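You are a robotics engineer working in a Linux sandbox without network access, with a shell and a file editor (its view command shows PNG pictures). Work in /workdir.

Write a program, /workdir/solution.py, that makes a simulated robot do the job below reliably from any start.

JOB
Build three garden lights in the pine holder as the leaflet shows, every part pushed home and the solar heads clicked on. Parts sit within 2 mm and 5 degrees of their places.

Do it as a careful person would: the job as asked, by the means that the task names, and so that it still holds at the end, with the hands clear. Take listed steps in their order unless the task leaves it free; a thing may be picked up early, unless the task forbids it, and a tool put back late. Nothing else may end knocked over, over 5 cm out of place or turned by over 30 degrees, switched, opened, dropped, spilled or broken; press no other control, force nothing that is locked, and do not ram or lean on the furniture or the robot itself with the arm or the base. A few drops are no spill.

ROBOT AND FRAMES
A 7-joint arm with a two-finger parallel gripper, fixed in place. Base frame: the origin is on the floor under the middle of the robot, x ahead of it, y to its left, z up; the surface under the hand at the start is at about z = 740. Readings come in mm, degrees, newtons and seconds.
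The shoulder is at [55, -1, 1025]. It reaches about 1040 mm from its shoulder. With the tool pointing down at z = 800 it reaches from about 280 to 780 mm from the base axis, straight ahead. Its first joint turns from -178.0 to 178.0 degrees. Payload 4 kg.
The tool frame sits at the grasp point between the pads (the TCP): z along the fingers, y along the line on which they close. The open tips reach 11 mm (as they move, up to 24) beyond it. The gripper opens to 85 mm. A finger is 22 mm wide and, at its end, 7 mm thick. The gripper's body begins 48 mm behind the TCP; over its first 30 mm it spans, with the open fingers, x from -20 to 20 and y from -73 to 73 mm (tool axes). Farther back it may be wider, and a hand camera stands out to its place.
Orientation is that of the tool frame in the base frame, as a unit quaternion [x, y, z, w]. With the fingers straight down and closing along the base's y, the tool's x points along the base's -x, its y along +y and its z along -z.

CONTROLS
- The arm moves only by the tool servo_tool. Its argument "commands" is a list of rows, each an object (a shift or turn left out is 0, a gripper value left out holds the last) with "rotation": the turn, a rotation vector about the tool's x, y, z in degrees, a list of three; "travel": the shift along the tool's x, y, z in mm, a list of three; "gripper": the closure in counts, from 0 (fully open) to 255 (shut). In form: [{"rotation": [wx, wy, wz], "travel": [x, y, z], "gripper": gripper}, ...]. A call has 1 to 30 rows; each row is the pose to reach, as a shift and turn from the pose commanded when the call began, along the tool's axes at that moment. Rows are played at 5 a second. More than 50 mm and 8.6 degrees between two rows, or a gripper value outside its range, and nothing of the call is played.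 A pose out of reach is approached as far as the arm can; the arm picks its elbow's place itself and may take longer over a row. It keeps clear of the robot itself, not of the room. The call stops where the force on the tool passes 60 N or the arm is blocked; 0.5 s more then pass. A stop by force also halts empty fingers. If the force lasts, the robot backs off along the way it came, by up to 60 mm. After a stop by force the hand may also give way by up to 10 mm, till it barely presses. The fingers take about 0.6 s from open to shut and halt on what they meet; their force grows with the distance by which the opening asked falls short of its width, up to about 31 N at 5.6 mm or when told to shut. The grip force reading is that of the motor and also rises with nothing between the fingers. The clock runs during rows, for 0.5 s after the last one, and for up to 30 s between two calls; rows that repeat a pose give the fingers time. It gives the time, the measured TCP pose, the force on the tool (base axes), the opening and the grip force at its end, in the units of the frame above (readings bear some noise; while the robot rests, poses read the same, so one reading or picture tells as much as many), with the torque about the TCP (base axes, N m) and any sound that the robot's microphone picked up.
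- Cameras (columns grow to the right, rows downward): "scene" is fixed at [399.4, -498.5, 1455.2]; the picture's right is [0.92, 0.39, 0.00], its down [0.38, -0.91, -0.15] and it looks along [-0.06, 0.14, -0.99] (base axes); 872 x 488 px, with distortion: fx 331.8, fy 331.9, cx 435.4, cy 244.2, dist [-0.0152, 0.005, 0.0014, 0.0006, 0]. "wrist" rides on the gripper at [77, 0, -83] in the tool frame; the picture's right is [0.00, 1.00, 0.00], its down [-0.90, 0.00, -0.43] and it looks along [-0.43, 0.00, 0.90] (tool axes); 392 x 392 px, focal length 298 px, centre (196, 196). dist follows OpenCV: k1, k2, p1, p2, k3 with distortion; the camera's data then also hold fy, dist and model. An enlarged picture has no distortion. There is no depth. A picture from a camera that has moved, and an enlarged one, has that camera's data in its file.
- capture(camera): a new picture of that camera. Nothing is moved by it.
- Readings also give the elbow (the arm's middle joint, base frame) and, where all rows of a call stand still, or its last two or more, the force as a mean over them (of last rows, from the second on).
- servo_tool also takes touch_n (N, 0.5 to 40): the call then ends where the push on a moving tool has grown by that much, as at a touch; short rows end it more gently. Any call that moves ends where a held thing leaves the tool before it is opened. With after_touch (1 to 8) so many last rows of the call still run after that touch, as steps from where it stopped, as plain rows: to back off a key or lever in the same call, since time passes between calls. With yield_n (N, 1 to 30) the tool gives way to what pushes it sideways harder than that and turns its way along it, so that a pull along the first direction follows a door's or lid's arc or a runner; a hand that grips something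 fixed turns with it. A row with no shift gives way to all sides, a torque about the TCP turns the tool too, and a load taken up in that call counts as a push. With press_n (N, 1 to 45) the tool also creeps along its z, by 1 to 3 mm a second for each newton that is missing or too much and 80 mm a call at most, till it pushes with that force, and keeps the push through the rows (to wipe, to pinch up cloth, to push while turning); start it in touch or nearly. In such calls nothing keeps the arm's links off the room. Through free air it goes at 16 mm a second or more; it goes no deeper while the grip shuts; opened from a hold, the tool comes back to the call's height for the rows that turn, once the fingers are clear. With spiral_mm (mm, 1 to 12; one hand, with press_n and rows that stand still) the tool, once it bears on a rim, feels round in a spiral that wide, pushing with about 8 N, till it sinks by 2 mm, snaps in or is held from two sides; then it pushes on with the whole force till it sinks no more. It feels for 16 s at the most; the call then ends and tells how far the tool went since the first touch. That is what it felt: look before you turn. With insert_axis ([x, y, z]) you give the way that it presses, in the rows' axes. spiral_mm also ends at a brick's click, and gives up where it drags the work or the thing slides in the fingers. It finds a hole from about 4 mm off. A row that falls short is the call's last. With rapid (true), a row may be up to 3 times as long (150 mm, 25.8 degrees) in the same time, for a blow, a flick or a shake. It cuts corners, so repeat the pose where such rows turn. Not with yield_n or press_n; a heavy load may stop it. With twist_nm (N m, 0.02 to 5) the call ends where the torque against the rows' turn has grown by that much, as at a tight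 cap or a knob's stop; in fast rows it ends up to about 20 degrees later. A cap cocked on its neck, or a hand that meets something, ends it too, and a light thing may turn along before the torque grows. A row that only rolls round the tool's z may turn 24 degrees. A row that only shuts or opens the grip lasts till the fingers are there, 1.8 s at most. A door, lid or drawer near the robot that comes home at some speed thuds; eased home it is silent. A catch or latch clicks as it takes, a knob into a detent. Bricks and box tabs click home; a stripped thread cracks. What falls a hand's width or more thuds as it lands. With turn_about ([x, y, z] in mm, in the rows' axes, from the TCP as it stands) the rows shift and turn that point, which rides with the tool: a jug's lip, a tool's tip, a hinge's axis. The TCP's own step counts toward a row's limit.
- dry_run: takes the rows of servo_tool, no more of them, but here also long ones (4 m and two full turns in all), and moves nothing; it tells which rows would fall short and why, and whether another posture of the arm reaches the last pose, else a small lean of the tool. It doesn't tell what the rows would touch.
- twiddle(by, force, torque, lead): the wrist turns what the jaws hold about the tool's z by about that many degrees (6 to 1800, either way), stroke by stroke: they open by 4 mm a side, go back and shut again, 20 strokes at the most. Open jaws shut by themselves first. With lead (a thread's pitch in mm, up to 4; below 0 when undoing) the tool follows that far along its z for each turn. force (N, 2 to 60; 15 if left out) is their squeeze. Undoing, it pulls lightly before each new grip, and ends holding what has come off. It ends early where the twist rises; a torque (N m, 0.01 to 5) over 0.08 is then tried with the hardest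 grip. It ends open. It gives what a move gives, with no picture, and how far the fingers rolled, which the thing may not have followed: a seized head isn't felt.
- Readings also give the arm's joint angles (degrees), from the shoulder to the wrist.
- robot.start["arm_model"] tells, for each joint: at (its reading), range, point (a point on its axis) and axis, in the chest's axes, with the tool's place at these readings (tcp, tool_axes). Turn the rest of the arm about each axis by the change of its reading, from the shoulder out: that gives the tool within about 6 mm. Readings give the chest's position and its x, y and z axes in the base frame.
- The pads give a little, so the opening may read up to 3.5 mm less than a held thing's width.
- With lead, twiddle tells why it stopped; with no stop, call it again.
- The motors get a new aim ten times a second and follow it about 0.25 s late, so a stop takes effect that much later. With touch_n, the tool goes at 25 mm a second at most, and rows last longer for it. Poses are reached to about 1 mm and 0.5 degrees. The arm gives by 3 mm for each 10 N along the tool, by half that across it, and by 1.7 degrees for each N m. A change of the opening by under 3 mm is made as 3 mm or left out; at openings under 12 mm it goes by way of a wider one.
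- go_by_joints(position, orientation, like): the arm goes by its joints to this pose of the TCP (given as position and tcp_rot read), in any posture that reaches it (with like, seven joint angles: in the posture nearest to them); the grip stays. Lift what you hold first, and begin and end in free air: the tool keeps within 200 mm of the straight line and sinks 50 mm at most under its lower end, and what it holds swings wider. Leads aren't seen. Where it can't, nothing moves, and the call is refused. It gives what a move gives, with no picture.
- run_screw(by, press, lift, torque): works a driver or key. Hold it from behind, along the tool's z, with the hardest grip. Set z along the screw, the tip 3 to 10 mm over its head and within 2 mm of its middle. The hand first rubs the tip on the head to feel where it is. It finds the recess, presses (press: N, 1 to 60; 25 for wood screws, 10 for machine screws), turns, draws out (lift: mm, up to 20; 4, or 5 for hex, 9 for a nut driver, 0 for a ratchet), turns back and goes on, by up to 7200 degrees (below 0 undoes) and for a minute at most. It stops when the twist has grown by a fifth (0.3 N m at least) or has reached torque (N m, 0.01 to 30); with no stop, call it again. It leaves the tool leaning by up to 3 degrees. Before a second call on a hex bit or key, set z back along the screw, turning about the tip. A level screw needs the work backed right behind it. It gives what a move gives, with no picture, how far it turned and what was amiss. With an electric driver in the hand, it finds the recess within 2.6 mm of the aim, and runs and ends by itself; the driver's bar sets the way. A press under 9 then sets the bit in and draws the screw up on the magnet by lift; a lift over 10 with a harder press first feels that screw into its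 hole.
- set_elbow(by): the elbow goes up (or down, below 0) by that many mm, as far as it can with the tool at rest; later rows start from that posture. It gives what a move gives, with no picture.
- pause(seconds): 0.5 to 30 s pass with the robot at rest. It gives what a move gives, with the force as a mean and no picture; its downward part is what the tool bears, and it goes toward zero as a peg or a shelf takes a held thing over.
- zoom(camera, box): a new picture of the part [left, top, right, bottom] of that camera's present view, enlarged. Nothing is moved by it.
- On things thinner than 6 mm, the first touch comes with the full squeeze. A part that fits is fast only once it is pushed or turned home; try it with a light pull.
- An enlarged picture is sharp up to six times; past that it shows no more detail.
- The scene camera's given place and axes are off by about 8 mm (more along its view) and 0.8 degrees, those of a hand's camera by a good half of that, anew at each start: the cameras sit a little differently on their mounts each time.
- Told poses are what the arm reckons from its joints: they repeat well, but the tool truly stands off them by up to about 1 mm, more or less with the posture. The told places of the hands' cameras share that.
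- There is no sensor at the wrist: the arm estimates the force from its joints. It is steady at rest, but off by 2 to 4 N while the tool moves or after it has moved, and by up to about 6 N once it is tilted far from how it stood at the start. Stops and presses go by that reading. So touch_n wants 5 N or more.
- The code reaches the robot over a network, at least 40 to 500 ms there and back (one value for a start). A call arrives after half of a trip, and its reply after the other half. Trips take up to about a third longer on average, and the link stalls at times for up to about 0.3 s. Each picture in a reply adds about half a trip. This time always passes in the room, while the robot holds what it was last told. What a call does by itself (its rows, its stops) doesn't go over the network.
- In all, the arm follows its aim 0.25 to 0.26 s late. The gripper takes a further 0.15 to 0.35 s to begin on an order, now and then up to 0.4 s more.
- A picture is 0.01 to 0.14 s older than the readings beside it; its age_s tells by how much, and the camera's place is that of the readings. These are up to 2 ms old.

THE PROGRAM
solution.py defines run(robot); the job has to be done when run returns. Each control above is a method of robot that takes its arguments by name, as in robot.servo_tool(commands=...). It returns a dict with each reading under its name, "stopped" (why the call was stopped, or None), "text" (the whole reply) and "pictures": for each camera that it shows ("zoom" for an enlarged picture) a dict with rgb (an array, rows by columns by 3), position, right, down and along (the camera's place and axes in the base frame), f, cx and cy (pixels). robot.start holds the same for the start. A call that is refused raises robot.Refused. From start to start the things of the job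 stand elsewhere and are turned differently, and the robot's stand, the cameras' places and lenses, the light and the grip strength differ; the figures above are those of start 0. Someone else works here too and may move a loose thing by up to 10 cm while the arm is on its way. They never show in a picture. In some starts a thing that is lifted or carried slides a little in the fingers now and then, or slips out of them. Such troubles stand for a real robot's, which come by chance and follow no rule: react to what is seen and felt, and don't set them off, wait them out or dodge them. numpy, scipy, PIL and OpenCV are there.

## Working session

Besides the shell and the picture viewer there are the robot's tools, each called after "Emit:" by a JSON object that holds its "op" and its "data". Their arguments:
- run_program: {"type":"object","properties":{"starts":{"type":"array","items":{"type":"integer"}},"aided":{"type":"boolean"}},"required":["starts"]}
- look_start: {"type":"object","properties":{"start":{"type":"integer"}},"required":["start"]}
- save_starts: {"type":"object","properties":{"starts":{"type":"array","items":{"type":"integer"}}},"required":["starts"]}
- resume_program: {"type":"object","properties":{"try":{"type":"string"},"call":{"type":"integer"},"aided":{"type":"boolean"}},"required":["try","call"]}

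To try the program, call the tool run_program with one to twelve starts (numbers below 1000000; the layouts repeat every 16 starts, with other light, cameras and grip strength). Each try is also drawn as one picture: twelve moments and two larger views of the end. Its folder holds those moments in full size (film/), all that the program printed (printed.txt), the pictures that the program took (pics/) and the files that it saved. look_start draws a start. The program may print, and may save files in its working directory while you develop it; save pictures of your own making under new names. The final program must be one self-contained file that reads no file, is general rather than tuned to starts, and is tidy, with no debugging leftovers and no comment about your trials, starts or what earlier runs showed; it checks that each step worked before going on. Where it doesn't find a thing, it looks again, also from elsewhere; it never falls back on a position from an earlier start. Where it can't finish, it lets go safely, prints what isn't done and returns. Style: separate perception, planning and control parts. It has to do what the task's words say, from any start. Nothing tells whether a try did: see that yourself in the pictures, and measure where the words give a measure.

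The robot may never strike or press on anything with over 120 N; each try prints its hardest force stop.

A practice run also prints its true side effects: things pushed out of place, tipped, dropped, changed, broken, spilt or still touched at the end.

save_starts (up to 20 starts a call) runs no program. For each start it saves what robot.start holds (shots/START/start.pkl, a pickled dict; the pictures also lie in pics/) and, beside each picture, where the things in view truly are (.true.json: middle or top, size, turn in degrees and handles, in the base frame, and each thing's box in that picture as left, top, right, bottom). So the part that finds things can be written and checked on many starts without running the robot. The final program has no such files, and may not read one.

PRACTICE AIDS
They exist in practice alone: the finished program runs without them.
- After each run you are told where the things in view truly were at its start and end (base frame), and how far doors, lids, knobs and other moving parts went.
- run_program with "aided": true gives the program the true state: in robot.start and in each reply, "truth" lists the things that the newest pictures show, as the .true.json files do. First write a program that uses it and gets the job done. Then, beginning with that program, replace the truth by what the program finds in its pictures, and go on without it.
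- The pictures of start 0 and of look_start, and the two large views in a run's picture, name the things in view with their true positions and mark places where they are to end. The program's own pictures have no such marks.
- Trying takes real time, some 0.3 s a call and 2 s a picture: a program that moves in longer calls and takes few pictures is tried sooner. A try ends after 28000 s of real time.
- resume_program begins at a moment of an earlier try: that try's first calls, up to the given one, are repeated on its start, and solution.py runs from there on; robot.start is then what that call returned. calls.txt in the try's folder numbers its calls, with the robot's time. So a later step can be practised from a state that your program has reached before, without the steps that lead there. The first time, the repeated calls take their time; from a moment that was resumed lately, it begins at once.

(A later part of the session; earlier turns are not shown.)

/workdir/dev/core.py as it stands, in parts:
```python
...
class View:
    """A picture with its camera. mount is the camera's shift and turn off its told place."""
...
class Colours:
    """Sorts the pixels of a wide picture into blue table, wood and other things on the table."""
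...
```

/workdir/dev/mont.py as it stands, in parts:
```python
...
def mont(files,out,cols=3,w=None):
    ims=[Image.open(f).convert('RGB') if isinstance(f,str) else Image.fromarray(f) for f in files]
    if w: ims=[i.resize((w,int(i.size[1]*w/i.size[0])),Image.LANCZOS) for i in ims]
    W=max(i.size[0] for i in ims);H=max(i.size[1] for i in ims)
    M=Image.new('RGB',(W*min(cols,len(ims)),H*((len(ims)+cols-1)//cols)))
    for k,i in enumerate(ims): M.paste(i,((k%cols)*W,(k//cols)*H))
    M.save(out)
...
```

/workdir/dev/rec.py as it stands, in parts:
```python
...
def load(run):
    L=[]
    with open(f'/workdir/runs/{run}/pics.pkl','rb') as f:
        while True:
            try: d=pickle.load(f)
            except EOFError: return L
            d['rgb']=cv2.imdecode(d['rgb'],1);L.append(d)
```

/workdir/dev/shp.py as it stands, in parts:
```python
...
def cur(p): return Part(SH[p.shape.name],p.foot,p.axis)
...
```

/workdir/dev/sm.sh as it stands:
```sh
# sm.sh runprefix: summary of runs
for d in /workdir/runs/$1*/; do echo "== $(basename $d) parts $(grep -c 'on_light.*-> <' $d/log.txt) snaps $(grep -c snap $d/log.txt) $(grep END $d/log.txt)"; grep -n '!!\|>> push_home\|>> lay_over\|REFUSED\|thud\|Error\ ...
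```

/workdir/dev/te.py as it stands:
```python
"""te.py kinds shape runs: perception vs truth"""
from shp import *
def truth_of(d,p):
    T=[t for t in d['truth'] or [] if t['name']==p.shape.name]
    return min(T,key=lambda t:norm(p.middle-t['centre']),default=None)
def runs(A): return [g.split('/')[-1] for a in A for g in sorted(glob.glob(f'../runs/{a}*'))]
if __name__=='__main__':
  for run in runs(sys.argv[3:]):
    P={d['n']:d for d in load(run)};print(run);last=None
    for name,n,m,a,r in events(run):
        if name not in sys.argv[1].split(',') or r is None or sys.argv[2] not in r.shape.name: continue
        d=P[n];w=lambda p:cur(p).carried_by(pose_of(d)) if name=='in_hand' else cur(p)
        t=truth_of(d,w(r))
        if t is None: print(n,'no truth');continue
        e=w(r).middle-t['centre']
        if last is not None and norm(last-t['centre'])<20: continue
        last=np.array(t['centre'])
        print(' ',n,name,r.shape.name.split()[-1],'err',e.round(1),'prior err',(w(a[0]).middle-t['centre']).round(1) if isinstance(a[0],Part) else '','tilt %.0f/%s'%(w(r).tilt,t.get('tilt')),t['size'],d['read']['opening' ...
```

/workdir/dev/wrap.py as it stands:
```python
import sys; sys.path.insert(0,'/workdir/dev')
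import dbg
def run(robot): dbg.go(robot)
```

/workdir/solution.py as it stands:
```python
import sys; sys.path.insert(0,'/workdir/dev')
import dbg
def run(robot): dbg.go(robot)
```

Emit:
{"op": "run_program", "data": {"starts": [16,17,18,19,20,21,22,23], "aided": true}}

```text
start 16: the program ran to its end; ended at 93 s after 59 calls; force stops 0; side effects: none; picture: runs/015_start16/film.png
truly, at the start (base frame, mm): ground spike middle [599.0, -77.0, 773.0], turned -121.0 degrees; steel stem middle [720.0, -150.0, 802.0], turned -121.0 degrees; reflector base middle [213.0, -381.0, 777.0], turned 116.0 degrees; ribbed lens middle [137.0, -705.0, 762.0], turned 10.0 degrees; ground spike middle [563.0, -137.0, 773.0], turned -121.0 degrees; steel stem middle [684.0, -210.0, 802.0], turned -121.0 degrees; reflector base middle [70.0, -815.0, 777.0], turned -115.0 degrees; ribbed lens middle [314.0, -446.0, 762.0], turned -134.0 degrees; ground spike middle [527.0, -198.0, 773.0], turned -121.0 degrees; steel stem middle [648.0, -270.0, 802.0], turned -121.0 degrees; reflector base middle [425.0, -699.0, 777.0], turned 94.0 degrees; ribbed lens middle [139.0, -522.0, 762.0], turned 150.0 degrees; solar head middle [419.0, -289.0, 750.0], turned -151.0 degrees; solar head middle [65.0, -610.0, 750.0], turned 93.0 degrees
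truly, at the end (base frame, mm): ground spike middle [599.0, -77.0, 773.0], turned -121.0 degrees; steel stem middle [720.0, -150.0, 802.0], turned -121.0 degrees; reflector base middle [213.0, -381.0, 777.0], turned 116.0 degrees; ribbed lens middle [137.0, -705.0, 762.0], turned 10.0 degrees; ground spike middle [563.0, -137.0, 773.0], turned -121.0 degrees; steel stem middle [684.0, -210.0, 802.0], turned -121.0 degrees; reflector base middle [70.0, -815.0, 777.0], turned -115.0 degrees; ribbed lens middle [314.0, -446.0, 762.0], turned -134.0 degrees; ground spike middle [527.0, -198.0, 773.0], turned -121.0 degrees; steel stem middle [648.0, -270.0, 802.0], turned -121.0 degrees; reflector base middle [425.0, -699.0, 777.0], turned 94.0 degrees; ribbed lens middle [139.0, -522.0, 762.0], turned 150.0 degrees; solar head middle [419.0, -289.0, 750.0], turned -151.0 degrees; solar head middle [65.0, -610.0, 750.0], turned 93.0 degrees; parts board middle [611.0, -166.0, 756.0], turned -121.0 degrees

start 17: the program ran to its end; ended at 291 s after 301 calls; force stops 0; side effects: none; picture: runs/015_start17/film.png
truly, at the start (base frame, mm): ground spike middle [61.0, 590.0, 773.0], turned -53.0 degrees; steel stem middle [174.0, 674.0, 802.0], turned -53.0 degrees; reflector base middle [406.0, 143.0, 777.0], turned -137.0 degrees; ribbed lens middle [232.0, 362.0, 762.0], turned -101.0 degrees; ground spike middle [102.0, 534.0, 773.0], turned -53.0 degrees; steel stem middle [215.0, 618.0, 802.0], turned -53.0 degrees; reflector base middle [642.0, 441.0, 777.0], turned -42.0 degrees; ribbed lens middle [475.0, 187.0, 762.0], turned -81.0 degrees; ground spike middle [144.0, 478.0, 773.0], turned -53.0 degrees; steel stem middle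 [257.0, 562.0, 802.0], turned -53.0 degrees; reflector base middle [887.0, 146.0, 777.0], turned 25.0 degrees; ribbed lens middle [654.0, -94.0, 762.0], turned -54.0 degrees; solar head middle [527.0, 73.0, 750.0], turned 0.0 degrees; solar head middle [396.0, 285.0, 750.0], turned 115.0 degrees; solar head middle [701.0, -8.0, 750.0], turned 107.0 degrees; parts board middle [147.0, 567.0, 756.0], turned -53.0 degrees
truly, at the end (base frame, mm): ground spike middle [61.0, 590.0, 773.0], turned -53.0 degrees; steel stem middle [174.0, 674.0, 802.0], turned -53.0 degrees; reflector base middle [406.0, 143.0, 777.0], turned -137.0 degrees; ribbed lens middle [232.0, 362.0, 762.0], turned -101.0 degrees; ground spike middle [102.0, 534.0, 773.0], turned -53.0 degrees; steel stem middle [215.0, 618.0, 802.0], turned -53.0 degrees; reflector base middle [642.0, 441.0, 777.0], turned -42.0 degrees; ribbed lens middle [475.0, 187.0, 762.0], turned -81.0 degrees; ground spike middle [144.0, 478.0, 773.0], turned -53.0 degrees; steel stem middle [257.0, 562.0, 802.0], turned -53.0 degrees; reflector base middle [887.0, 146.0, 777.0], turned 25.0 degrees; ribbed lens middle [654.0, -94.0, 762.0], turned -54.0 degrees; solar head middle [527.0, 73.0, 750.0], turned 0.0 degrees; solar head middle [396.0, 285.0, 750.0], turned 115.0 degrees; solar head middle [701.0, -8.0, 750.0], turned 107.0 degrees

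start 18: the program ran to its end; ended at 89 s after 58 calls; force stops 0; side effects: none; picture: runs/015_start18/film.png
truly, at the start (base frame, mm): ground spike middle [515.0, -60.0, 773.0], turned -122.0 degrees; steel stem middle [635.0, -134.0, 802.0], turned -122.0 degrees; reflector base middle [169.0, -534.0, 777.0], turned 80.0 degrees; ribbed lens middle [191.0, -318.0, 762.0], turned 32.0 degrees; ground spike middle [479.0, -119.0, 773.0], turned -122.0 degrees; steel stem middle [598.0, -193.0, 802.0], turned -122.0 degrees; reflector base middle [409.0, -657.0, 777.0], turned -66.0 degrees; ribbed lens middle [99.0, -414.0, 762.0], turned 20.0 degrees; ground spike middle [442.0, -179.0, 773.0], turned -122.0 degrees; steel stem middle [561.0, -253.0, 802.0], turned -122.0 degrees; reflector base middle [238.0, -716.0, 777.0], turned 109.0 degrees; ribbed lens middle [-82.0, -606.0, 762.0], turned 149.0 degrees; solar head middle [264.0, -370.0, 750.0], turned -145.0 degrees; solar head middle [34.0, -504.0, 750.0], turned 159.0 degrees; solar head middle [-90.0, -718.0, 750.0], turned -26.0 degrees
truly, at the end (base frame, mm): ground spike middle [515.0, -60.0, 773.0], turned -122.0 degrees; steel stem middle [635.0, -134.0, 802.0], turned -122.0 degrees; reflector base middle [169.0, -534.0, 777.0], turned 80.0 degrees; ribbed lens middle [191.0, -318.0, 762.0], turned 32.0 degrees; ground spike middle [479.0, -119.0, 773.0], turned -122.0 degrees; steel stem middle [598.0, -193.0, 802.0], turned -122.0 degrees; reflector base middle [409.0, -657.0, 777.0], turned -66.0 degrees; ribbed lens middle [99.0, -414.0, 762.0], turned 20.0 degrees; ground spike middle [442.0, -179.0, 773.0], turned -122.0 degrees; steel stem middle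 [561.0, -253.0, 802.0], turned -122.0 degrees; reflector base middle [238.0, -716.0, 777.0], turned 109.0 degrees; ribbed lens middle [-82.0, -606.0, 762.0], turned 149.0 degrees; solar head middle [264.0, -370.0, 750.0], turned -145.0 degrees; solar head middle [34.0, -504.0, 750.0], turned 159.0 degrees; solar head middle [-90.0, -718.0, 750.0], turned -26.0 degrees

start 19: the program ran to its end; ended at 105 s after 57 calls; force stops 0; side effects: none; picture: runs/015_start19/film.png
truly, at the start (base frame, mm): ground spike middle [665.0, -54.0, 773.0], turned -130.0 degrees; steel stem middle [773.0, -143.0, 802.0], turned -130.0 degrees; reflector base middle [306.0, -323.0, 777.0], turned -126.0 degrees; ribbed lens middle [271.0, -460.0, 762.0], turned -127.0 degrees; ground spike middle [620.0, -108.0, 773.0], turned -130.0 degrees; steel stem middle [729.0, -197.0, 802.0], turned -130.0 degrees; reflector base middle [297.0, -784.0, 777.0], turned 73.0 degrees; ribbed lens middle [179.0, -431.0, 762.0], turned -133.0 degrees; ground spike middle [576.0, -162.0, 773.0], turned -130.0 degrees; steel stem middle [684.0, -251.0, 802.0], turned -130.0 degrees; reflector base middle [244.0, -570.0, 777.0], turned 133.0 degrees; ribbed lens middle [113.0, -608.0, 762.0], turned 13.0 degrees; solar head middle [549.0, -541.0, 750.0], turned 11.0 degrees; solar head middle [455.0, -589.0, 750.0], turned -29.0 degrees; solar head middle [62.0, -703.0, 750.0], turned 170.0 degrees; parts board middle [663.0, -143.0, 756.0], turned -130.0 degrees
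truly, at the end (base frame, mm): ground spike middle [665.0, -54.0, 773.0], turned -130.0 degrees; steel stem middle [773.0, -143.0, 802.0], turned -130.0 degrees; reflector base middle [306.0, -323.0, 777.0], turned -126.0 degrees; ribbed lens middle [271.0, -460.0, 762.0], turned -127.0 degrees; ground spike middle [620.0, -108.0, 773.0], turned -130.0 degrees; steel stem middle [729.0, -197.0, 802.0], turned -130.0 degrees; reflector base middle [297.0, -784.0, 777.0], turned 73.0 degrees; ribbed lens middle [179.0, -431.0, 762.0], turned -133.0 degrees; ground spike middle [576.0, -162.0, 773.0], turned -130.0 degrees; steel stem middle [684.0, -251.0, 802.0], turned -130.0 degrees; reflector base middle [244.0, -570.0, 777.0], turned 133.0 degrees; ribbed lens middle [113.0, -608.0, 762.0], turned 13.0 degrees; solar head middle [549.0, -541.0, 750.0], turned 11.0 degrees; solar head middle [455.0, -589.0, 750.0], turned -29.0 degrees; solar head middle [62.0, -703.0, 750.0], turned 170.0 degrees

start 20: the program ran to its end; ended at 85 s after 58 calls; force stops 0; side effects: none; picture: runs/015_start20/film.png
truly, at the start (base frame, mm): ground spike middle [86.0, 615.0, 773.0], turned -33.0 degrees; steel stem middle [162.0, 732.0, 802.0], turned -33.0 degrees; reflector base middle [615.0, 521.0, 777.0], turned 133.0 degrees; ribbed lens middle [440.0, 318.0, 762.0], turned 176.0 degrees; ground spike middle [144.0, 576.0, 773.0], turned -33.0 degrees; steel stem middle [221.0, 694.0, 802.0], turned -33.0 degrees; reflector base middle [566.0, 213.0, 777.0], turned 133.0 degrees; ribbed lens middle [425.0, 159.0, 762.0], turned 136.0 degrees; ground spike middle [203.0, 538.0, 773.0], turned -33.0 degrees; steel stem middle [279.0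, 656.0, 802.0], turned -33.0 degrees; reflector base middle [504.0, 104.0, 777.0], turned 10.0 degrees; ribbed lens middle [811.0, 48.0, 762.0], turned 58.0 degrees; solar head middle [515.0, 438.0, 750.0], turned 8.0 degrees; solar head middle [628.0, 81.0, 750.0], turned 103.0 degrees; solar head middle [666.0, -54.0, 750.0], turned 159.0 degrees; parts board middle [174.0, 623.0, 756.0], turned -33.0 degrees
truly, at the end (base frame, mm): ground spike middle [86.0, 615.0, 773.0], turned -33.0 degrees; steel stem middle [162.0, 732.0, 802.0], turned -33.0 degrees; reflector base middle [615.0, 521.0, 777.0], turned 133.0 degrees; ribbed lens middle [440.0, 318.0, 762.0], turned 176.0 degrees; ground spike middle [144.0, 576.0, 773.0], turned -33.0 degrees; steel stem middle [221.0, 694.0, 802.0], turned -33.0 degrees; reflector base middle [566.0, 213.0, 777.0], turned 133.0 degrees; ribbed lens middle [425.0, 159.0, 762.0], turned 136.0 degrees; ground spike middle [203.0, 538.0, 773.0], turned -33.0 degrees; steel stem middle [279.0, 656.0, 802.0], turned -33.0 degrees; reflector base middle [504.0, 104.0, 777.0], turned 10.0 degrees; ribbed lens middle [811.0, 48.0, 762.0], turned 58.0 degrees; solar head middle [515.0, 438.0, 750.0], turned 8.0 degrees; solar head middle [628.0, 81.0, 750.0], turned 103.0 degrees; solar head middle [666.0, -54.0, 750.0], turned 159.0 degrees

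start 21: the program ran to its end; ended at 89 s after 61 calls; force stops 0; side effects: none; picture: runs/015_start21/film.png
truly, at the start (base frame, mm): ground spike middle [504.0, 363.0, 773.0], turned -91.0 degrees; steel stem middle [644.0, 360.0, 802.0], turned -91.0 degrees; reflector base middle [824.0, -370.0, 777.0], turned 107.0 degrees; ribbed lens middle [424.0, -227.0, 762.0], turned -75.0 degrees; ground spike middle [502.0, 293.0, 773.0], turned -91.0 degrees; steel stem middle [642.0, 290.0, 802.0], turned -91.0 degrees; reflector base middle [663.0, -121.0, 777.0], turned 126.0 degrees; ribbed lens middle [549.0, -91.0, 762.0], turned 11.0 degrees; ground spike middle [500.0, 223.0, 773.0], turned -91.0 degrees; steel stem middle [641.0, 220.0, 802.0], turned -91.0 degrees; reflector base middle [564.0, -322.0, 777.0], turned 12.0 degrees; ribbed lens middle [543.0, -205.0, 762.0], turned -166.0 degrees; solar head middle [423.0, -426.0, 750.0], turned -134.0 degrees; solar head middle [543.0, -527.0, 750.0], turned 91.0 degrees; solar head middle [447.0, -107.0, 750.0], turned 64.0 degrees; parts board middle [557.0, 292.0, 756.0], turned -91.0 degrees
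truly, at the end (base frame, mm): ground spike middle [504.0, 363.0, 773.0], turned -91.0 degrees; steel stem middle [644.0, 360.0, 802.0], turned -91.0 degrees; reflector base middle [824.0, -370.0, 777.0], turned 107.0 degrees; ribbed lens middle [424.0, -227.0, 762.0], turned -75.0 degrees; ground spike middle [502.0, 293.0, 773.0], turned -91.0 degrees; steel stem middle [642.0, 290.0, 802.0], turned -91.0 degrees; reflector base middle [663.0, -121.0, 777.0], turned 126.0 degrees; ribbed lens middle [549.0, -91.0, 762.0], turned 11.0 degrees; ground spike middle [500.0, 223.0, 773.0], turned -91.0 degrees; steel stem middle [641.0, 220.0, 802.0], turned -91.0 degrees; reflector base middle [564.0, -322.0, 777.0], turned 12.0 degrees; ribbed lens middle [543.0, -205.0, 762.0], turned -166.0 degrees; solar head middle [423.0, -426.0, 750.0], turned -134.0 degrees; solar head middle [543.0, -527.0, 750.0], turned 91.0 degrees; solar head middle [447.0, -107.0, 750.0], turned 64.0 degrees

start 22: the program ran to its end; ended at 108 s after 62 calls; force stops 0; side effects: none; picture: runs/015_start22/film.png
truly, at the start (base frame, mm): ground spike middle [66.0, 584.0, 773.0], turned -16.0 degrees; steel stem middle [104.0, 720.0, 802.0], turned -16.0 degrees; reflector base middle [558.0, 102.0, 777.0], turned -132.0 degrees; ribbed lens middle [517.0, 217.0, 762.0], turned 145.0 degrees; ground spike middle [134.0, 565.0, 773.0], turned -16.0 degrees; steel stem middle [172.0, 701.0, 802.0], turned -16.0 degrees; reflector base middle [436.0, 336.0, 777.0], turned 37.0 degrees; ribbed lens middle [506.0, 50.0, 762.0], turned -35.0 degrees; ground spike middle [201.0, 547.0, 773.0], turned -16.0 degrees; steel stem middle [239.0, 682.0, 802.0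], turned -16.0 degrees; reflector base middle [579.0, 11.0, 777.0], turned -144.0 degrees; ribbed lens middle [881.0, 190.0, 762.0], turned 139.0 degrees; solar head middle [655.0, 482.0, 750.0], turned 141.0 degrees; solar head middle [311.0, 326.0, 750.0], turned 175.0 degrees; solar head middle [702.0, -82.0, 750.0], turned 116.0 degrees; parts board middle [149.0, 619.0, 756.0], turned -16.0 degrees
truly, at the end (base frame, mm): ground spike middle [66.0, 584.0, 773.0], turned -16.0 degrees; steel stem middle [104.0, 720.0, 802.0], turned -16.0 degrees; reflector base middle [558.0, 102.0, 777.0], turned -132.0 degrees; ribbed lens middle [517.0, 217.0, 762.0], turned 145.0 degrees; ground spike middle [134.0, 565.0, 773.0], turned -16.0 degrees; steel stem middle [172.0, 701.0, 802.0], turned -16.0 degrees; reflector base middle [436.0, 336.0, 777.0], turned 37.0 degrees; ribbed lens middle [506.0, 50.0, 762.0], turned -35.0 degrees; ground spike middle [201.0, 547.0, 773.0], turned -16.0 degrees; steel stem middle [239.0, 682.0, 802.0], turned -16.0 degrees; reflector base middle [579.0, 11.0, 777.0], turned -144.0 degrees; ribbed lens middle [881.0, 190.0, 762.0], turned 139.0 degrees; solar head middle [655.0, 482.0, 750.0], turned 141.0 degrees; solar head middle [311.0, 326.0, 750.0], turned 175.0 degrees; solar head middle [702.0, -82.0, 750.0], turned 116.0 degrees

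start 23: the program ran to its end; ended at 106 s after 60 calls; force stops 0; side effects: none; picture: runs/015_start23/film.png
truly, at the start (base frame, mm): ground spike middle [552.0, -194.0, 773.0], turned -124.0 degrees; steel stem middle [669.0, -271.0, 802.0], turned -124.0 degrees; reflector base middle [33.0, -841.0, 777.0], turned -105.0 degrees; ribbed lens middle [275.0, -410.0, 762.0], turned 161.0 degrees; ground spike middle [513.0, -252.0, 773.0], turned -124.0 degrees; steel stem middle [631.0, -330.0, 802.0], turned -124.0 degrees; reflector base middle [338.0, -672.0, 777.0], turned 21.0 degrees; ribbed lens middle [171.0, -625.0, 762.0], turned -165.0 degrees; ground spike middle [475.0, -310.0, 773.0], turned -124.0 degrees; steel stem middle [592.0, -388.0, 802.0], turned -124.0 degrees; reflector base middle [376.0, -863.0, 777.0], turned -92.0 degrees; ribbed lens middle [188.0, -449.0, 762.0], turned 114.0 degrees; solar head middle [68.0, -648.0, 750.0], turned 38.0 degrees; solar head middle [131.0, -705.0, 750.0], turned 134.0 degrees; solar head middle [-45.0, -733.0, 750.0], turned 179.0 degrees; parts board middle [560.0, -283.0, 756.0], turned -124.0 degrees
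truly, at the end (base frame, mm): ground spike middle [552.0, -194.0, 773.0], turned -124.0 degrees; steel stem middle [669.0, -271.0, 802.0], turned -124.0 degrees; reflector base middle [33.0, -841.0, 777.0], turned -105.0 degrees; ribbed lens middle [275.0, -410.0, 762.0], turned 161.0 degrees; ground spike middle [513.0, -252.0, 773.0], turned -124.0 degrees; steel stem middle [631.0, -330.0, 802.0], turned -124.0 degrees; reflector base middle [338.0, -672.0, 777.0], turned 21.0 degrees; ribbed lens middle [171.0, -625.0, 762.0], turned -165.0 degrees; ground spike middle [475.0, -310.0, 773.0], turned -124.0 degrees; steel stem middle [592.0, -388.0, 802.0], turned -124.0 degrees; reflector base middle [376.0, -863.0, 777.0], turned -92.0 degrees; ribbed lens middle [188.0, -449.0, 762.0], turned 114.0 degrees; solar head middle [68.0, -648.0, 750.0], turned 38.0 degrees; solar head middle [131.0, -705.0, 750.0], turned 134.0 degrees; solar head middle [-45.0, -733.0, 750.0], turned 179.0 degrees
```

Emit:
{"op": "run_program", "data": {"starts": [24,25,26,27,28,29,30,31], "aided": true}}

```text
start 24: the program ran to its end; ended at 95 s after 60 calls; force stops 0; side effects: none; picture: runs/016_start24/film.png
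truly, at the start (base frame, mm): ground spike middle [546.0, -98.0, 773.0], turned -119.0 degrees; steel stem middle [668.0, -167.0, 802.0], turned -119.0 degrees; reflector base middle [351.0, -289.0, 777.0], turned 68.0 degrees; ribbed lens middle [494.0, -534.0, 762.0], turned -141.0 degrees; ground spike middle [511.0, -159.0, 773.0], turned -119.0 degrees; steel stem middle [634.0, -228.0, 802.0], turned -119.0 degrees; reflector base middle [97.0, -838.0, 777.0], turned 38.0 degrees; ribbed lens middle [236.0, -328.0, 762.0], turned -70.0 degrees; ground spike middle [477.0, -220.0, 773.0], turned -119.0 degrees; steel stem middle [600.0, -289.0, 802.0], turned -119.0 degrees; reflector base middle [213.0, -777.0, 764.0], turned 118.0 degrees; ribbed lens middle [492.0, -743.0, 762.0], turned 154.0 degrees; solar head middle [257.0, -439.0, 750.0], turned 37.0 degrees; solar head middle [76.0, -620.0, 750.0], turned -119.0 degrees; solar head middle [-33.0, -747.0, 750.0], turned -61.0 degrees; parts board middle [560.0, -186.0, 756.0], turned -119.0 degrees
truly, at the end (base frame, mm): ground spike middle [546.0, -98.0, 773.0], turned -119.0 degrees; steel stem middle [668.0, -167.0, 802.0], turned -119.0 degrees; reflector base middle [351.0, -289.0, 777.0], turned 68.0 degrees; ribbed lens middle [494.0, -534.0, 762.0], turned -141.0 degrees; ground spike middle [511.0, -159.0, 773.0], turned -119.0 degrees; steel stem middle [634.0, -228.0, 802.0], turned -119.0 degrees; reflector base middle [97.0, -838.0, 777.0], turned 38.0 degrees; ribbed lens middle [236.0, -328.0, 762.0], turned -70.0 degrees; ground spike middle [477.0, -220.0, 773.0], turned -119.0 degrees; steel stem middle [600.0, -289.0, 802.0], turned -119.0 degrees; reflector base middle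 [213.0, -777.0, 764.0], turned 118.0 degrees; ribbed lens middle [492.0, -743.0, 762.0], turned 154.0 degrees; solar head middle [257.0, -439.0, 750.0], turned 37.0 degrees; solar head middle [76.0, -620.0, 750.0], turned -119.0 degrees; solar head middle [-33.0, -747.0, 750.0], turned -61.0 degrees

start 25: the program ran to its end; ended at 85 s after 58 calls; force stops 0; side effects: none; picture: runs/016_start25/film.png
truly, at the start (base frame, mm): ground spike middle [703.0, -22.0, 773.0], turned -132.0 degrees; steel stem middle [807.0, -117.0, 802.0], turned -132.0 degrees; reflector base middle [381.0, -693.0, 777.0], turned -74.0 degrees; ribbed lens middle [428.0, -554.0, 762.0], turned 45.0 degrees; ground spike middle [656.0, -74.0, 773.0], turned -132.0 degrees; steel stem middle [760.0, -168.0, 802.0], turned -132.0 degrees; reflector base middle [25.0, -676.0, 777.0], turned -122.0 degrees; ribbed lens middle [101.0, -482.0, 762.0], turned 17.0 degrees; ground spike middle [609.0, -126.0, 773.0], turned -132.0 degrees; steel stem middle [713.0, -220.0, 802.0], turned -132.0 degrees; reflector base middle [279.0, -438.0, 777.0], turned 2.0 degrees; ribbed lens middle [118.0, -729.0, 762.0], turned 133.0 degrees; solar head middle [359.0, -262.0, 750.0], turned 86.0 degrees; solar head middle [487.0, -471.0, 750.0], turned -8.0 degrees; solar head middle [207.0, -497.0, 750.0], turned -130.0 degrees; dish block middle [269.0, -650.0, 751.0], turned -135.0 degrees
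truly, at the end (base frame, mm): ground spike middle [703.0, -22.0, 773.0], turned -132.0 degrees; steel stem middle [807.0, -117.0, 802.0], turned -132.0 degrees; reflector base middle [381.0, -693.0, 777.0], turned -74.0 degrees; ribbed lens middle [428.0, -554.0, 762.0], turned 45.0 degrees; ground spike middle [656.0, -74.0, 773.0], turned -132.0 degrees; steel stem middle [760.0, -168.0, 802.0], turned -132.0 degrees; reflector base middle [25.0, -676.0, 777.0], turned -122.0 degrees; ribbed lens middle [101.0, -482.0, 762.0], turned 17.0 degrees; ground spike middle [609.0, -126.0, 773.0], turned -132.0 degrees; steel stem middle [713.0, -220.0, 802.0], turned -132.0 degrees; reflector base middle [279.0, -438.0, 777.0], turned 2.0 degrees; ribbed lens middle [118.0, -729.0, 762.0], turned 133.0 degrees; solar head middle [359.0, -262.0, 750.0], turned 86.0 degrees; solar head middle [487.0, -471.0, 750.0], turned -8.0 degrees; solar head middle [207.0, -497.0, 750.0], turned -130.0 degrees

start 26: the program ran to its end; ended at 110 s after 61 calls; force stops 0; side effects: none; picture: runs/016_start26/film.png
truly, at the start (base frame, mm): ground spike middle [519.0, 367.0, 773.0], turned -84.0 degrees; steel stem middle [659.0, 381.0, 802.0], turned -84.0 degrees; reflector base middle [425.0, -194.0, 777.0], turned 158.0 degrees; ribbed lens middle [727.0, -344.0, 762.0], turned 92.0 degrees; ground spike middle [526.0, 297.0, 773.0], turned -84.0 degrees; steel stem middle [666.0, 311.0, 802.0], turned -84.0 degrees; reflector base middle [444.0, -474.0, 777.0], turned -50.0 degrees; ribbed lens middle [503.0, 35.0, 762.0], turned -34.0 degrees; ground spike middle [533.0, 228.0, 773.0], turned -84.0 degrees; steel stem middle [673.0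, 241.0, 802.0], turned -84.0 degrees; reflector base middle [560.0, -273.0, 777.0], turned 55.0 degrees; ribbed lens middle [490.0, -388.0, 762.0], turned -121.0 degrees; solar head middle [528.0, -61.0, 750.0], turned 38.0 degrees; solar head middle [508.0, -177.0, 750.0], turned -175.0 degrees; solar head middle [555.0, -516.0, 750.0], turned 113.0 degrees; parts board middle [581.0, 303.0, 756.0], turned -84.0 degrees
truly, at the end (base frame, mm): ground spike middle [519.0, 367.0, 773.0], turned -84.0 degrees; steel stem middle [659.0, 381.0, 802.0], turned -84.0 degrees; reflector base middle [425.0, -194.0, 777.0], turned 158.0 degrees; ribbed lens middle [727.0, -344.0, 762.0], turned 92.0 degrees; ground spike middle [526.0, 297.0, 773.0], turned -84.0 degrees; steel stem middle [666.0, 311.0, 802.0], turned -84.0 degrees; reflector base middle [444.0, -474.0, 777.0], turned -50.0 degrees; ribbed lens middle [503.0, 35.0, 762.0], turned -34.0 degrees; ground spike middle [533.0, 228.0, 773.0], turned -84.0 degrees; steel stem middle [673.0, 241.0, 802.0], turned -84.0 degrees; reflector base middle [560.0, -273.0, 777.0], turned 55.0 degrees; ribbed lens middle [490.0, -388.0, 762.0], turned -121.0 degrees; solar head middle [528.0, -61.0, 750.0], turned 38.0 degrees; solar head middle [508.0, -177.0, 750.0], turned -175.0 degrees; solar head middle [555.0, -516.0, 750.0], turned 113.0 degrees

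start 27: the program ran to its end; ended at 103 s after 59 calls; force stops 0; side effects: none; picture: runs/016_start27/film.png
truly, at the start (base frame, mm): ground spike middle [462.0, 560.0, 773.0], turned -88.0 degrees; steel stem middle [602.0, 564.0, 802.0], turned -88.0 degrees; reflector base middle [616.0, 118.0, 777.0], turned 120.0 degrees; ribbed lens middle [383.0, -290.0, 762.0], turned 122.0 degrees; ground spike middle [464.0, 490.0, 773.0], turned -88.0 degrees; steel stem middle [604.0, 494.0, 802.0], turned -88.0 degrees; reflector base middle [761.0, -43.0, 777.0], turned 178.0 degrees; ribbed lens middle [500.0, -205.0, 762.0], turned 95.0 degrees; ground spike middle [466.0, 420.0, 773.0], turned -88.0 degrees; steel stem middle [607.0, 424.0, 802.0], turned -88.0 degrees; reflector base middle [688.0, -163.0, 777.0], turned 86.0 degrees; ribbed lens middle [482.0, -297.0, 762.0], turned 121.0 degrees; solar head middle [525.0, -91.0, 750.0], turned 97.0 degrees; solar head middle [459.0, 11.0, 750.0], turned 161.0 degrees; solar head middle [364.0, -157.0, 750.0], turned -108.0 degrees; dish block middle [600.0, -170.0, 751.0], turned -90.0 degrees
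truly, at the end (base frame, mm): ground spike middle [462.0, 560.0, 773.0], turned -88.0 degrees; steel stem middle [602.0, 564.0, 802.0], turned -88.0 degrees; reflector base middle [616.0, 118.0, 777.0], turned 120.0 degrees; ribbed lens middle [383.0, -290.0, 762.0], turned 122.0 degrees; ground spike middle [464.0, 490.0, 773.0], turned -88.0 degrees; steel stem middle [604.0, 494.0, 802.0], turned -88.0 degrees; reflector base middle [761.0, -43.0, 777.0], turned 178.0 degrees; ribbed lens middle [500.0, -205.0, 762.0], turned 95.0 degrees; ground spike middle [466.0, 420.0, 773.0], turned -88.0 degrees; steel stem middle [607.0, 424.0, 802.0], turned -88.0 degrees; reflector base middle [688.0, -163.0, 777.0], turned 86.0 degrees; ribbed lens middle [482.0, -297.0, 762.0], turned 121.0 degrees; solar head middle [525.0, -91.0, 750.0], turned 97.0 degrees; solar head middle [459.0, 11.0, 750.0], turned 161.0 degrees; solar head middle [364.0, -157.0, 750.0], turned -108.0 degrees

start 28: the program ran to its end; ended at 121 s after 62 calls; force stops 0; side effects: none; picture: runs/016_start28/film.png
truly, at the start (base frame, mm): ground spike middle [476.0, 398.0, 773.0], turned -86.0 degrees; steel stem middle [616.0, 409.0, 802.0], turned -86.0 degrees; reflector base middle [630.0, 31.0, 777.0], turned 164.0 degrees; ribbed lens middle [381.0, -276.0, 762.0], turned -162.0 degrees; ground spike middle [481.0, 328.0, 773.0], turned -86.0 degrees; steel stem middle [621.0, 339.0, 802.0], turned -86.0 degrees; reflector base middle [618.0, -119.0, 777.0], turned 36.0 degrees; ribbed lens middle [747.0, -233.0, 762.0], turned 132.0 degrees; ground spike middle [487.0, 258.0, 773.0], turned -86.0 degrees; steel stem middle [627.0, 269.0, 802.0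], turned -86.0 degrees; reflector base middle [477.0, -300.0, 777.0], turned 9.0 degrees; ribbed lens middle [529.0, -434.0, 762.0], turned 82.0 degrees; solar head middle [361.0, -22.0, 750.0], turned -159.0 degrees; solar head middle [426.0, -526.0, 750.0], turned 40.0 degrees; solar head middle [420.0, -136.0, 750.0], turned 90.0 degrees
truly, at the end (base frame, mm): ground spike middle [476.0, 398.0, 773.0], turned -86.0 degrees; steel stem middle [616.0, 409.0, 802.0], turned -86.0 degrees; reflector base middle [630.0, 31.0, 777.0], turned 164.0 degrees; ribbed lens middle [381.0, -276.0, 762.0], turned -162.0 degrees; ground spike middle [481.0, 328.0, 773.0], turned -86.0 degrees; steel stem middle [621.0, 339.0, 802.0], turned -86.0 degrees; reflector base middle [618.0, -119.0, 777.0], turned 36.0 degrees; ribbed lens middle [747.0, -233.0, 762.0], turned 132.0 degrees; ground spike middle [487.0, 258.0, 773.0], turned -86.0 degrees; steel stem middle [627.0, 269.0, 802.0], turned -86.0 degrees; reflector base middle [477.0, -300.0, 777.0], turned 9.0 degrees; ribbed lens middle [529.0, -434.0, 762.0], turned 82.0 degrees; solar head middle [361.0, -22.0, 750.0], turned -159.0 degrees; solar head middle [426.0, -526.0, 750.0], turned 40.0 degrees; solar head middle [420.0, -136.0, 750.0], turned 90.0 degrees

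start 29: the program ran to its end; ended at 104 s after 59 calls; force stops 0; side effects: none; picture: runs/016_start29/film.png
truly, at the start (base frame, mm): ground spike middle [529.0, -71.0, 773.0], turned -137.0 degrees; steel stem middle [624.0, -175.0, 802.0], turned -137.0 degrees; reflector base middle [226.0, -481.0, 777.0], turned 102.0 degrees; ribbed lens middle [-1.0, -727.0, 762.0], turned 107.0 degrees; ground spike middle [477.0, -119.0, 773.0], turned -137.0 degrees; steel stem middle [572.0, -222.0, 802.0], turned -137.0 degrees; reflector base middle [331.0, -734.0, 777.0], turned 46.0 degrees; ribbed lens middle [180.0, -391.0, 762.0], turned 143.0 degrees; ground spike middle [425.0, -166.0, 773.0], turned -137.0 degrees; steel stem middle [520.0, -270.0, 802.0], turned -137.0 degrees; reflector base middle [7.0, -592.0, 777.0], turned -155.0 degrees; ribbed lens middle [326.0, -618.0, 762.0], turned -45.0 degrees; solar head middle [408.0, -568.0, 750.0], turned 68.0 degrees; solar head middle [-126.0, -709.0, 750.0], turned 129.0 degrees; solar head middle [95.0, -453.0, 750.0], turned 108.0 degrees
truly, at the end (base frame, mm): ground spike middle [529.0, -71.0, 773.0], turned -137.0 degrees; steel stem middle [624.0, -175.0, 802.0], turned -137.0 degrees; reflector base middle [226.0, -481.0, 777.0], turned 102.0 degrees; ribbed lens middle [-1.0, -727.0, 762.0], turned 107.0 degrees; ground spike middle [477.0, -119.0, 773.0], turned -137.0 degrees; steel stem middle [572.0, -222.0, 802.0], turned -137.0 degrees; reflector base middle [331.0, -734.0, 777.0], turned 46.0 degrees; ribbed lens middle [180.0, -391.0, 762.0], turned 143.0 degrees; ground spike middle [425.0, -166.0, 773.0], turned -137.0 degrees; steel stem middle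 [520.0, -270.0, 802.0], turned -137.0 degrees; reflector base middle [7.0, -592.0, 777.0], turned -155.0 degrees; ribbed lens middle [326.0, -618.0, 762.0], turned -45.0 degrees; solar head middle [408.0, -568.0, 750.0], turned 68.0 degrees; solar head middle [-126.0, -709.0, 750.0], turned 129.0 degrees; solar head middle [95.0, -453.0, 750.0], turned 108.0 degrees

start 30: the program ran to its end; ended at 81 s after 59 calls; force stops 0; side effects: none; picture: runs/016_start30/film.png
truly, at the start (base frame, mm): ground spike middle [701.0, 3.0, 773.0], turned -153.0 degrees; steel stem middle [766.0, -122.0, 802.0], turned -153.0 degrees; reflector base middle [481.0, -607.0, 777.0], turned -27.0 degrees; ribbed lens middle [100.0, -615.0, 762.0], turned -120.0 degrees; ground spike middle [639.0, -29.0, 773.0], turned -153.0 degrees; steel stem middle [704.0, -154.0, 802.0], turned -153.0 degrees; reflector base middle [383.0, -315.0, 777.0], turned -32.0 degrees; ribbed lens middle [294.0, -273.0, 762.0], turned 6.0 degrees; ground spike middle [577.0, -62.0, 773.0], turned -153.0 degrees; steel stem middle [641.0, -186.0, 802.0], turned -153.0 degrees; reflector base middle [168.0, -708.0, 777.0], turned -136.0 degrees; ribbed lens middle [224.0, -442.0, 762.0], turned -39.0 degrees; solar head middle [93.0, -442.0, 750.0], turned -28.0 degrees; solar head middle [64.0, -705.0, 750.0], turned 127.0 degrees; solar head middle [176.0, -329.0, 750.0], turned 163.0 degrees
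truly, at the end (base frame, mm): ground spike middle [701.0, 3.0, 773.0], turned -153.0 degrees; steel stem middle [766.0, -122.0, 802.0], turned -153.0 degrees; reflector base middle [481.0, -607.0, 777.0], turned -27.0 degrees; ribbed lens middle [100.0, -615.0, 762.0], turned -120.0 degrees; ground spike middle [639.0, -29.0, 773.0], turned -153.0 degrees; steel stem middle [704.0, -154.0, 802.0], turned -153.0 degrees; reflector base middle [383.0, -315.0, 777.0], turned -32.0 degrees; ribbed lens middle [294.0, -273.0, 762.0], turned 6.0 degrees; ground spike middle [577.0, -62.0, 773.0], turned -153.0 degrees; steel stem middle [641.0, -186.0, 802.0], turned -153.0 degrees; reflector base middle [168.0, -708.0, 777.0], turned -136.0 degrees; ribbed lens middle [224.0, -442.0, 762.0], turned -39.0 degrees; solar head middle [93.0, -442.0, 750.0], turned -28.0 degrees; solar head middle [64.0, -705.0, 750.0], turned 127.0 degrees; solar head middle [176.0, -329.0, 750.0], turned 163.0 degrees

start 31: the program ran to its end; ended at 92 s after 66 calls; force stops 0; side effects: none; picture: runs/016_start31/film.png
truly, at the start (base frame, mm): ground spike middle [400.0, 231.0, 773.0], turned -71.0 degrees; steel stem middle [532.0, 277.0, 802.0], turned -71.0 degrees; reflector base middle [450.0, -459.0, 777.0], turned -55.0 degrees; ribbed lens middle [373.0, -324.0, 762.0], turned -7.0 degrees; ground spike middle [423.0, 165.0, 773.0], turned -71.0 degrees; steel stem middle [556.0, 211.0, 802.0], turned -71.0 degrees; reflector base middle [474.0, -217.0, 777.0], turned 38.0 degrees; ribbed lens middle [377.0, -201.0, 762.0], turned 138.0 degrees; ground spike middle [447.0, 99.0, 773.0], turned -71.0 degrees; steel stem middle [579.0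, 145.0, 802.0], turned -71.0 degrees; reflector base middle [729.0, -459.0, 777.0], turned -120.0 degrees; ribbed lens middle [493.0, -297.0, 762.0], turned 79.0 degrees; solar head middle [518.0, -613.0, 750.0], turned -68.0 degrees; solar head middle [648.0, -162.0, 750.0], turned -124.0 degrees; solar head middle [755.0, -346.0, 750.0], turned 47.0 degrees; parts board middle [476.0, 183.0, 756.0], turned -71.0 degrees
truly, at the end (base frame, mm): ground spike middle [400.0, 231.0, 773.0], turned -71.0 degrees; steel stem middle [532.0, 277.0, 802.0], turned -71.0 degrees; reflector base middle [450.0, -459.0, 777.0], turned -55.0 degrees; ribbed lens middle [373.0, -324.0, 762.0], turned -7.0 degrees; ground spike middle [423.0, 165.0, 773.0], turned -71.0 degrees; steel stem middle [556.0, 211.0, 802.0], turned -71.0 degrees; reflector base middle [474.0, -217.0, 777.0], turned 38.0 degrees; ribbed lens middle [377.0, -201.0, 762.0], turned 138.0 degrees; ground spike middle [447.0, 99.0, 773.0], turned -71.0 degrees; steel stem middle [579.0, 145.0, 802.0], turned -71.0 degrees; reflector base middle [729.0, -459.0, 777.0], turned -120.0 degrees; ribbed lens middle [493.0, -297.0, 762.0], turned 79.0 degrees; solar head middle [518.0, -613.0, 750.0], turned -68.0 degrees; solar head middle [648.0, -162.0, 750.0], turned -124.0 degrees; solar head middle [755.0, -346.0, 750.0], turned 47.0 degrees
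```

```bash
cd /workdir/dev; cp wrap.py ../solution.py; sh sm.sh 01[56]
```

```text
== 015_start16 parts 0 snaps 0 END real 109 sim 92.3
== 015_start17 parts 0 snaps 0 END real 1080 sim 284.9
3:#3 go_by_joints {'position': [10.35, 537.71, 1170.0], 'like': [95.28, 9.69, 0.0, 80.63, -0.0, 59.68, 0.0], 'orientation': [0.65, 0.71, 0.17, -0.19]} REFUSED it found no
23:#29 go_by_joints {'position': [10.35, 537.71, 1170.0], 'like': [95.28, 9.69, 0.0, 80.63, -0.0, 59.68, 0.0], 'orientation': [0.65, 0.71, 0.17, -0.19]} REFUSED it found 
241:#186 go_by_joints {'position': [8.51, 557.63, 1170.0], 'like': [95.28, 6.64, 0.0, 89.91, -0.0, 43.45, 0.0], 'orientation': [0.63, 0.69, 0.23, -0.25]} REFUSED it found
323:#206 go_by_joints {'position': [20.46, 428.18, 1170.0], 'like': [95.28, 4.97, 0.0, 80.52, -0.0, 79.51, -0.0], 'orientation': [0.67, 0.73, 0.09, -0.1]} REFUSED it foun
== 015_start18 parts 0 snaps 0 END real 91 sim 88.2
== 015_start19 parts 0 snaps 0 END real 99 sim 104.5
== 015_start20 parts 0 snaps 0 END real 78 sim 84.7
== 015_start21 parts 0 snaps 0 END real 98 sim 88.6
== 015_start22 parts 0 snaps 0 END real 103 sim 107.2
3:#3 go_by_joints {'position': [32.01, 539.27, 1170.0], 'like': [92.97, 9.69, 0.0, 80.58, -0.0, 59.73, 0.0], 'orientation': [0.67, 0.7, 0.18, -0.19]} REFUSED it found no 
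23:#29 go_by_joints {'position': [32.01, 539.27, 1170.0], 'like': [92.97, 9.69, 0.0, 80.58, -0.0, 59.73, 0.0], 'orientation': [0.67, 0.7, 0.18, -0.19]} REFUSED it found n
== 015_start23 parts 0 snaps 0 END real 104 sim 104.8
== 016_start24 parts 0 snaps 0 END real 118 sim 94.3
== 016_start25 parts 0 snaps 0 END real 98 sim 84.4
== 016_start26 parts 0 snaps 0 END real 120 sim 109.0
== 016_start27 parts 0 snaps 0 END real 111 sim 101.9
== 016_start28 parts 0 snaps 0 END real 110 sim 118.7
== 016_start29 parts 0 snaps 0 END real 109 sim 103.3
== 016_start30 parts 0 snaps 0 END real 94 sim 81.2
== 016_start31 parts 0 snaps 0 END real 110 sim 91.8
```

```bash
cd /workdir/dev && cat > sv.py <<'E'
"""survey results vs truth"""
from te import *
def bench(run):
    B,K=pickle.load(open(f'../runs/{run}/bench.pkl','rb'));B.loose=[cur(p) for p in B.loose];return B,K
if __name__=='__main__':
  for run in runs(sys.argv[1:]):
    B,K=bench(run);T={}
    for d in load(run):
        for t in d['truth'] or []:
            if t['name'] in SH: T[t['name'],tuple(np.round(np.array(t['centre'])/1))]=t
    miss=[k for k in T if not any(p.shape.name==k[0] and norm(p.middle-k[1])<3 for p in B.loose)]
    extra=[(p.shape.name,p.middle,p.tilt) for p in B.loose if not any(p.shape.name==k[0] and norm(p.middle-k[1])<3 for k in T)]
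    print(run,len(B.loose),miss,extra,[(2*t.half[:2]).round().astype(int).tolist() for t in B.trays],len(B.leaflet),len(B.places))
E
python3 sv.py 015 016; sed -n 1,5p ../runs/015_start17/log.txt | cut -c1-250;  grep identify ../runs/015_start17/log.txt | head -12 | cut -c1-150
```

```text
015_start16 15 [] [] [[232, 56], [202, 257]] 2 593
015_start17 16 [('reflector base', (np.float64(887.0), np.float64(146.0), np.float64(777.0)))] [('steel stem', array([331.74, 662.21, 750.34]), 89.90528200396344), ('ground spike', array([267.91, 593.49, 761.47]), 84.50494971283685)] [[259, 199]] 2 6
015_start18 15 [] [] [[230, 52], [199, 257]] 2 543
015_start19 15 [] [] [[230, 52], [198, 258]] 2 529
015_start20 15 [] [] [[52, 233], [259, 199]] 2 616
015_start21 15 [] [] [[232, 52], [199, 262]] 2 498
015_start22 15 [] [] [[52, 230], [257, 201]] 2 604
015_start23 15 [] [] [[233, 55], [203, 258]] 2 517
016_start24 15 [] [] [[231, 54], [200, 258]] 2 531
016_start25 15 [] [] [[230, 52], [200, 258]] 2 597
016_start26 15 [] [] [[228, 48], [258, 202]] 2 624
016_start27 15 [] [] [[196, 52], [254, 196]] 2 614
016_start28 15 [] [] [[196, 52], [257, 201]] 2 605
016_start29 15 [] [] [[230, 52], [198, 259]] 2 548
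016_start30 15 [] [] [[232, 55], [199, 259]] 2 633
016_start31 15 [] [] [[200, 48], [258, 200]] 2 592
>> find_bench 
#2 go_by_ t 6.2 [106.3, 477.9, 1170.0] F [-0.2, 0.7, 0.5] o 85.2 g 0.1 q [84, 12, 0, 72, 0, 81, 0]  
#3 go_by_joints {'position': [10.35, 537.71, 1170.0], 'like': [95.28, 9.69, 0.0, 80.63, -0.0, 59.68, 0.0], 'orientation': [0.65, 0.71, 0.17, -0.19]} REFUSED it found no way there; nothing moved
#4 servo_ comma=7 t 8.4 [10.2, 538.2, 1170.4] F [0.8, 0.6, -0.3] o 85.2 g 0.0 q [77, 11, -24, 79, 7, 61, -5]  
#5 pause secon=0.5 t 9.5 [10.3, 538.0, 1170.5] F [0.7, 0.5, -0.2] o 85.2 g 0.1 q [77, 11, -24, 79, 7, 61, -5]  
  = identify False [255.8 754.8 770. ] -> q0.19<lens m[273.4 749.  762.5] t0.1 y-144> lens0:0.19 base0:0.18 head0:0.17 0.2s
  = identify False [284.8 818.  770. ] -> q0.28<stem m[262.6 829.  790. ] t0.3 y141> stem0:0.28 lens0:0.25 head0:0.15 0.2s
  = identify False [294.3 709.4 770. ] -> q0.24<lens m[285.3 726.6 762.6] t0.0 y-83> lens0:0.24 stem0:0.18 head0:0.17 0.2s
  = identify False [303.2 766.4 770. ] -> q0.25<stem m[279.1 772.4 790. ] t0.1 y134> stem0:0.25 lens0:0.24 head0:0.18 0.2s
  = identify False [297.9 864.4 770. ] -> q0.29<stem m[258.9 825.7 790. ] t0.2 y140> stem0:0.29 lens0:0.23 base0:0.19 0.2s
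  = identify False [221.3 756.8 770. ] -> q0.24<lens m[249.4 761.3 762.5] t0.0 y63> spike90:0.33 lens0:0.24 lens0:0.24 1.3s
  = identify False [295.8 652.6 770. ] -> q0.25<stem m[269.1 631.1 790. ] t0.2 y16> spike90:0.27 base0:0.25 stem0:0.25 1.3s
  = identify False [249.4 803.9 770. ] -> q0.26<stem m[223.1 787.1 790. ] t0.1 y176> stem0:0.26 lens0:0.18 head0:0.15 0.2s
  = identify False [238.3 705.7 770. ] -> q0.22<stem m[190.5 685.8 802. ] t0.1 y-89> spike90:0.41 stem0:0.22 lens0:0.20 1.4s
  = identify False [ 46.  594.1 770. ] -> q0.66<spike m[ 61.  590.3 773.1] t90.1 y-143> spike90:0.66 stem0:0.31 stem0:0.31 1.4s
  = identify False [ 98.9 530.2 770. ] -> q0.65<spike m[102.8 534.1 773.1] t90.0 y-143> spike90:0.65 lens0:0.32 head0:0.23 1.1s
  = identify False [277.4 620.1 770. ] -> q0.77<stem m[215.6 617.6 802. ] t0.1 y29> stem0:0.77 stem0:0.75 spike90:0.32 1.3s
```

```bash
cd /workdir/dev; cat > t2.py <<'E'
from te import *
L=load('015_start17');W=[d for d in L if d['cam']=='wrist'][:5]
ims=[d['rgb'] for d in W]
for d in W:
    c=Colours(View(d));im=np.zeros_like(d['rgb']);im[c.table]=(0,0,255);im[c.wood]=(200,120,0);im[c.other]=255;ims.append(im)
mont(ims,'/tmp/m.png',5,300)
E
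rm -f /tmp/m.png; python3 t2.py; ls ../runs/015_start17/pics | head -3
```

```text
000_scene.json
000_scene.png
000_wrist.json
```

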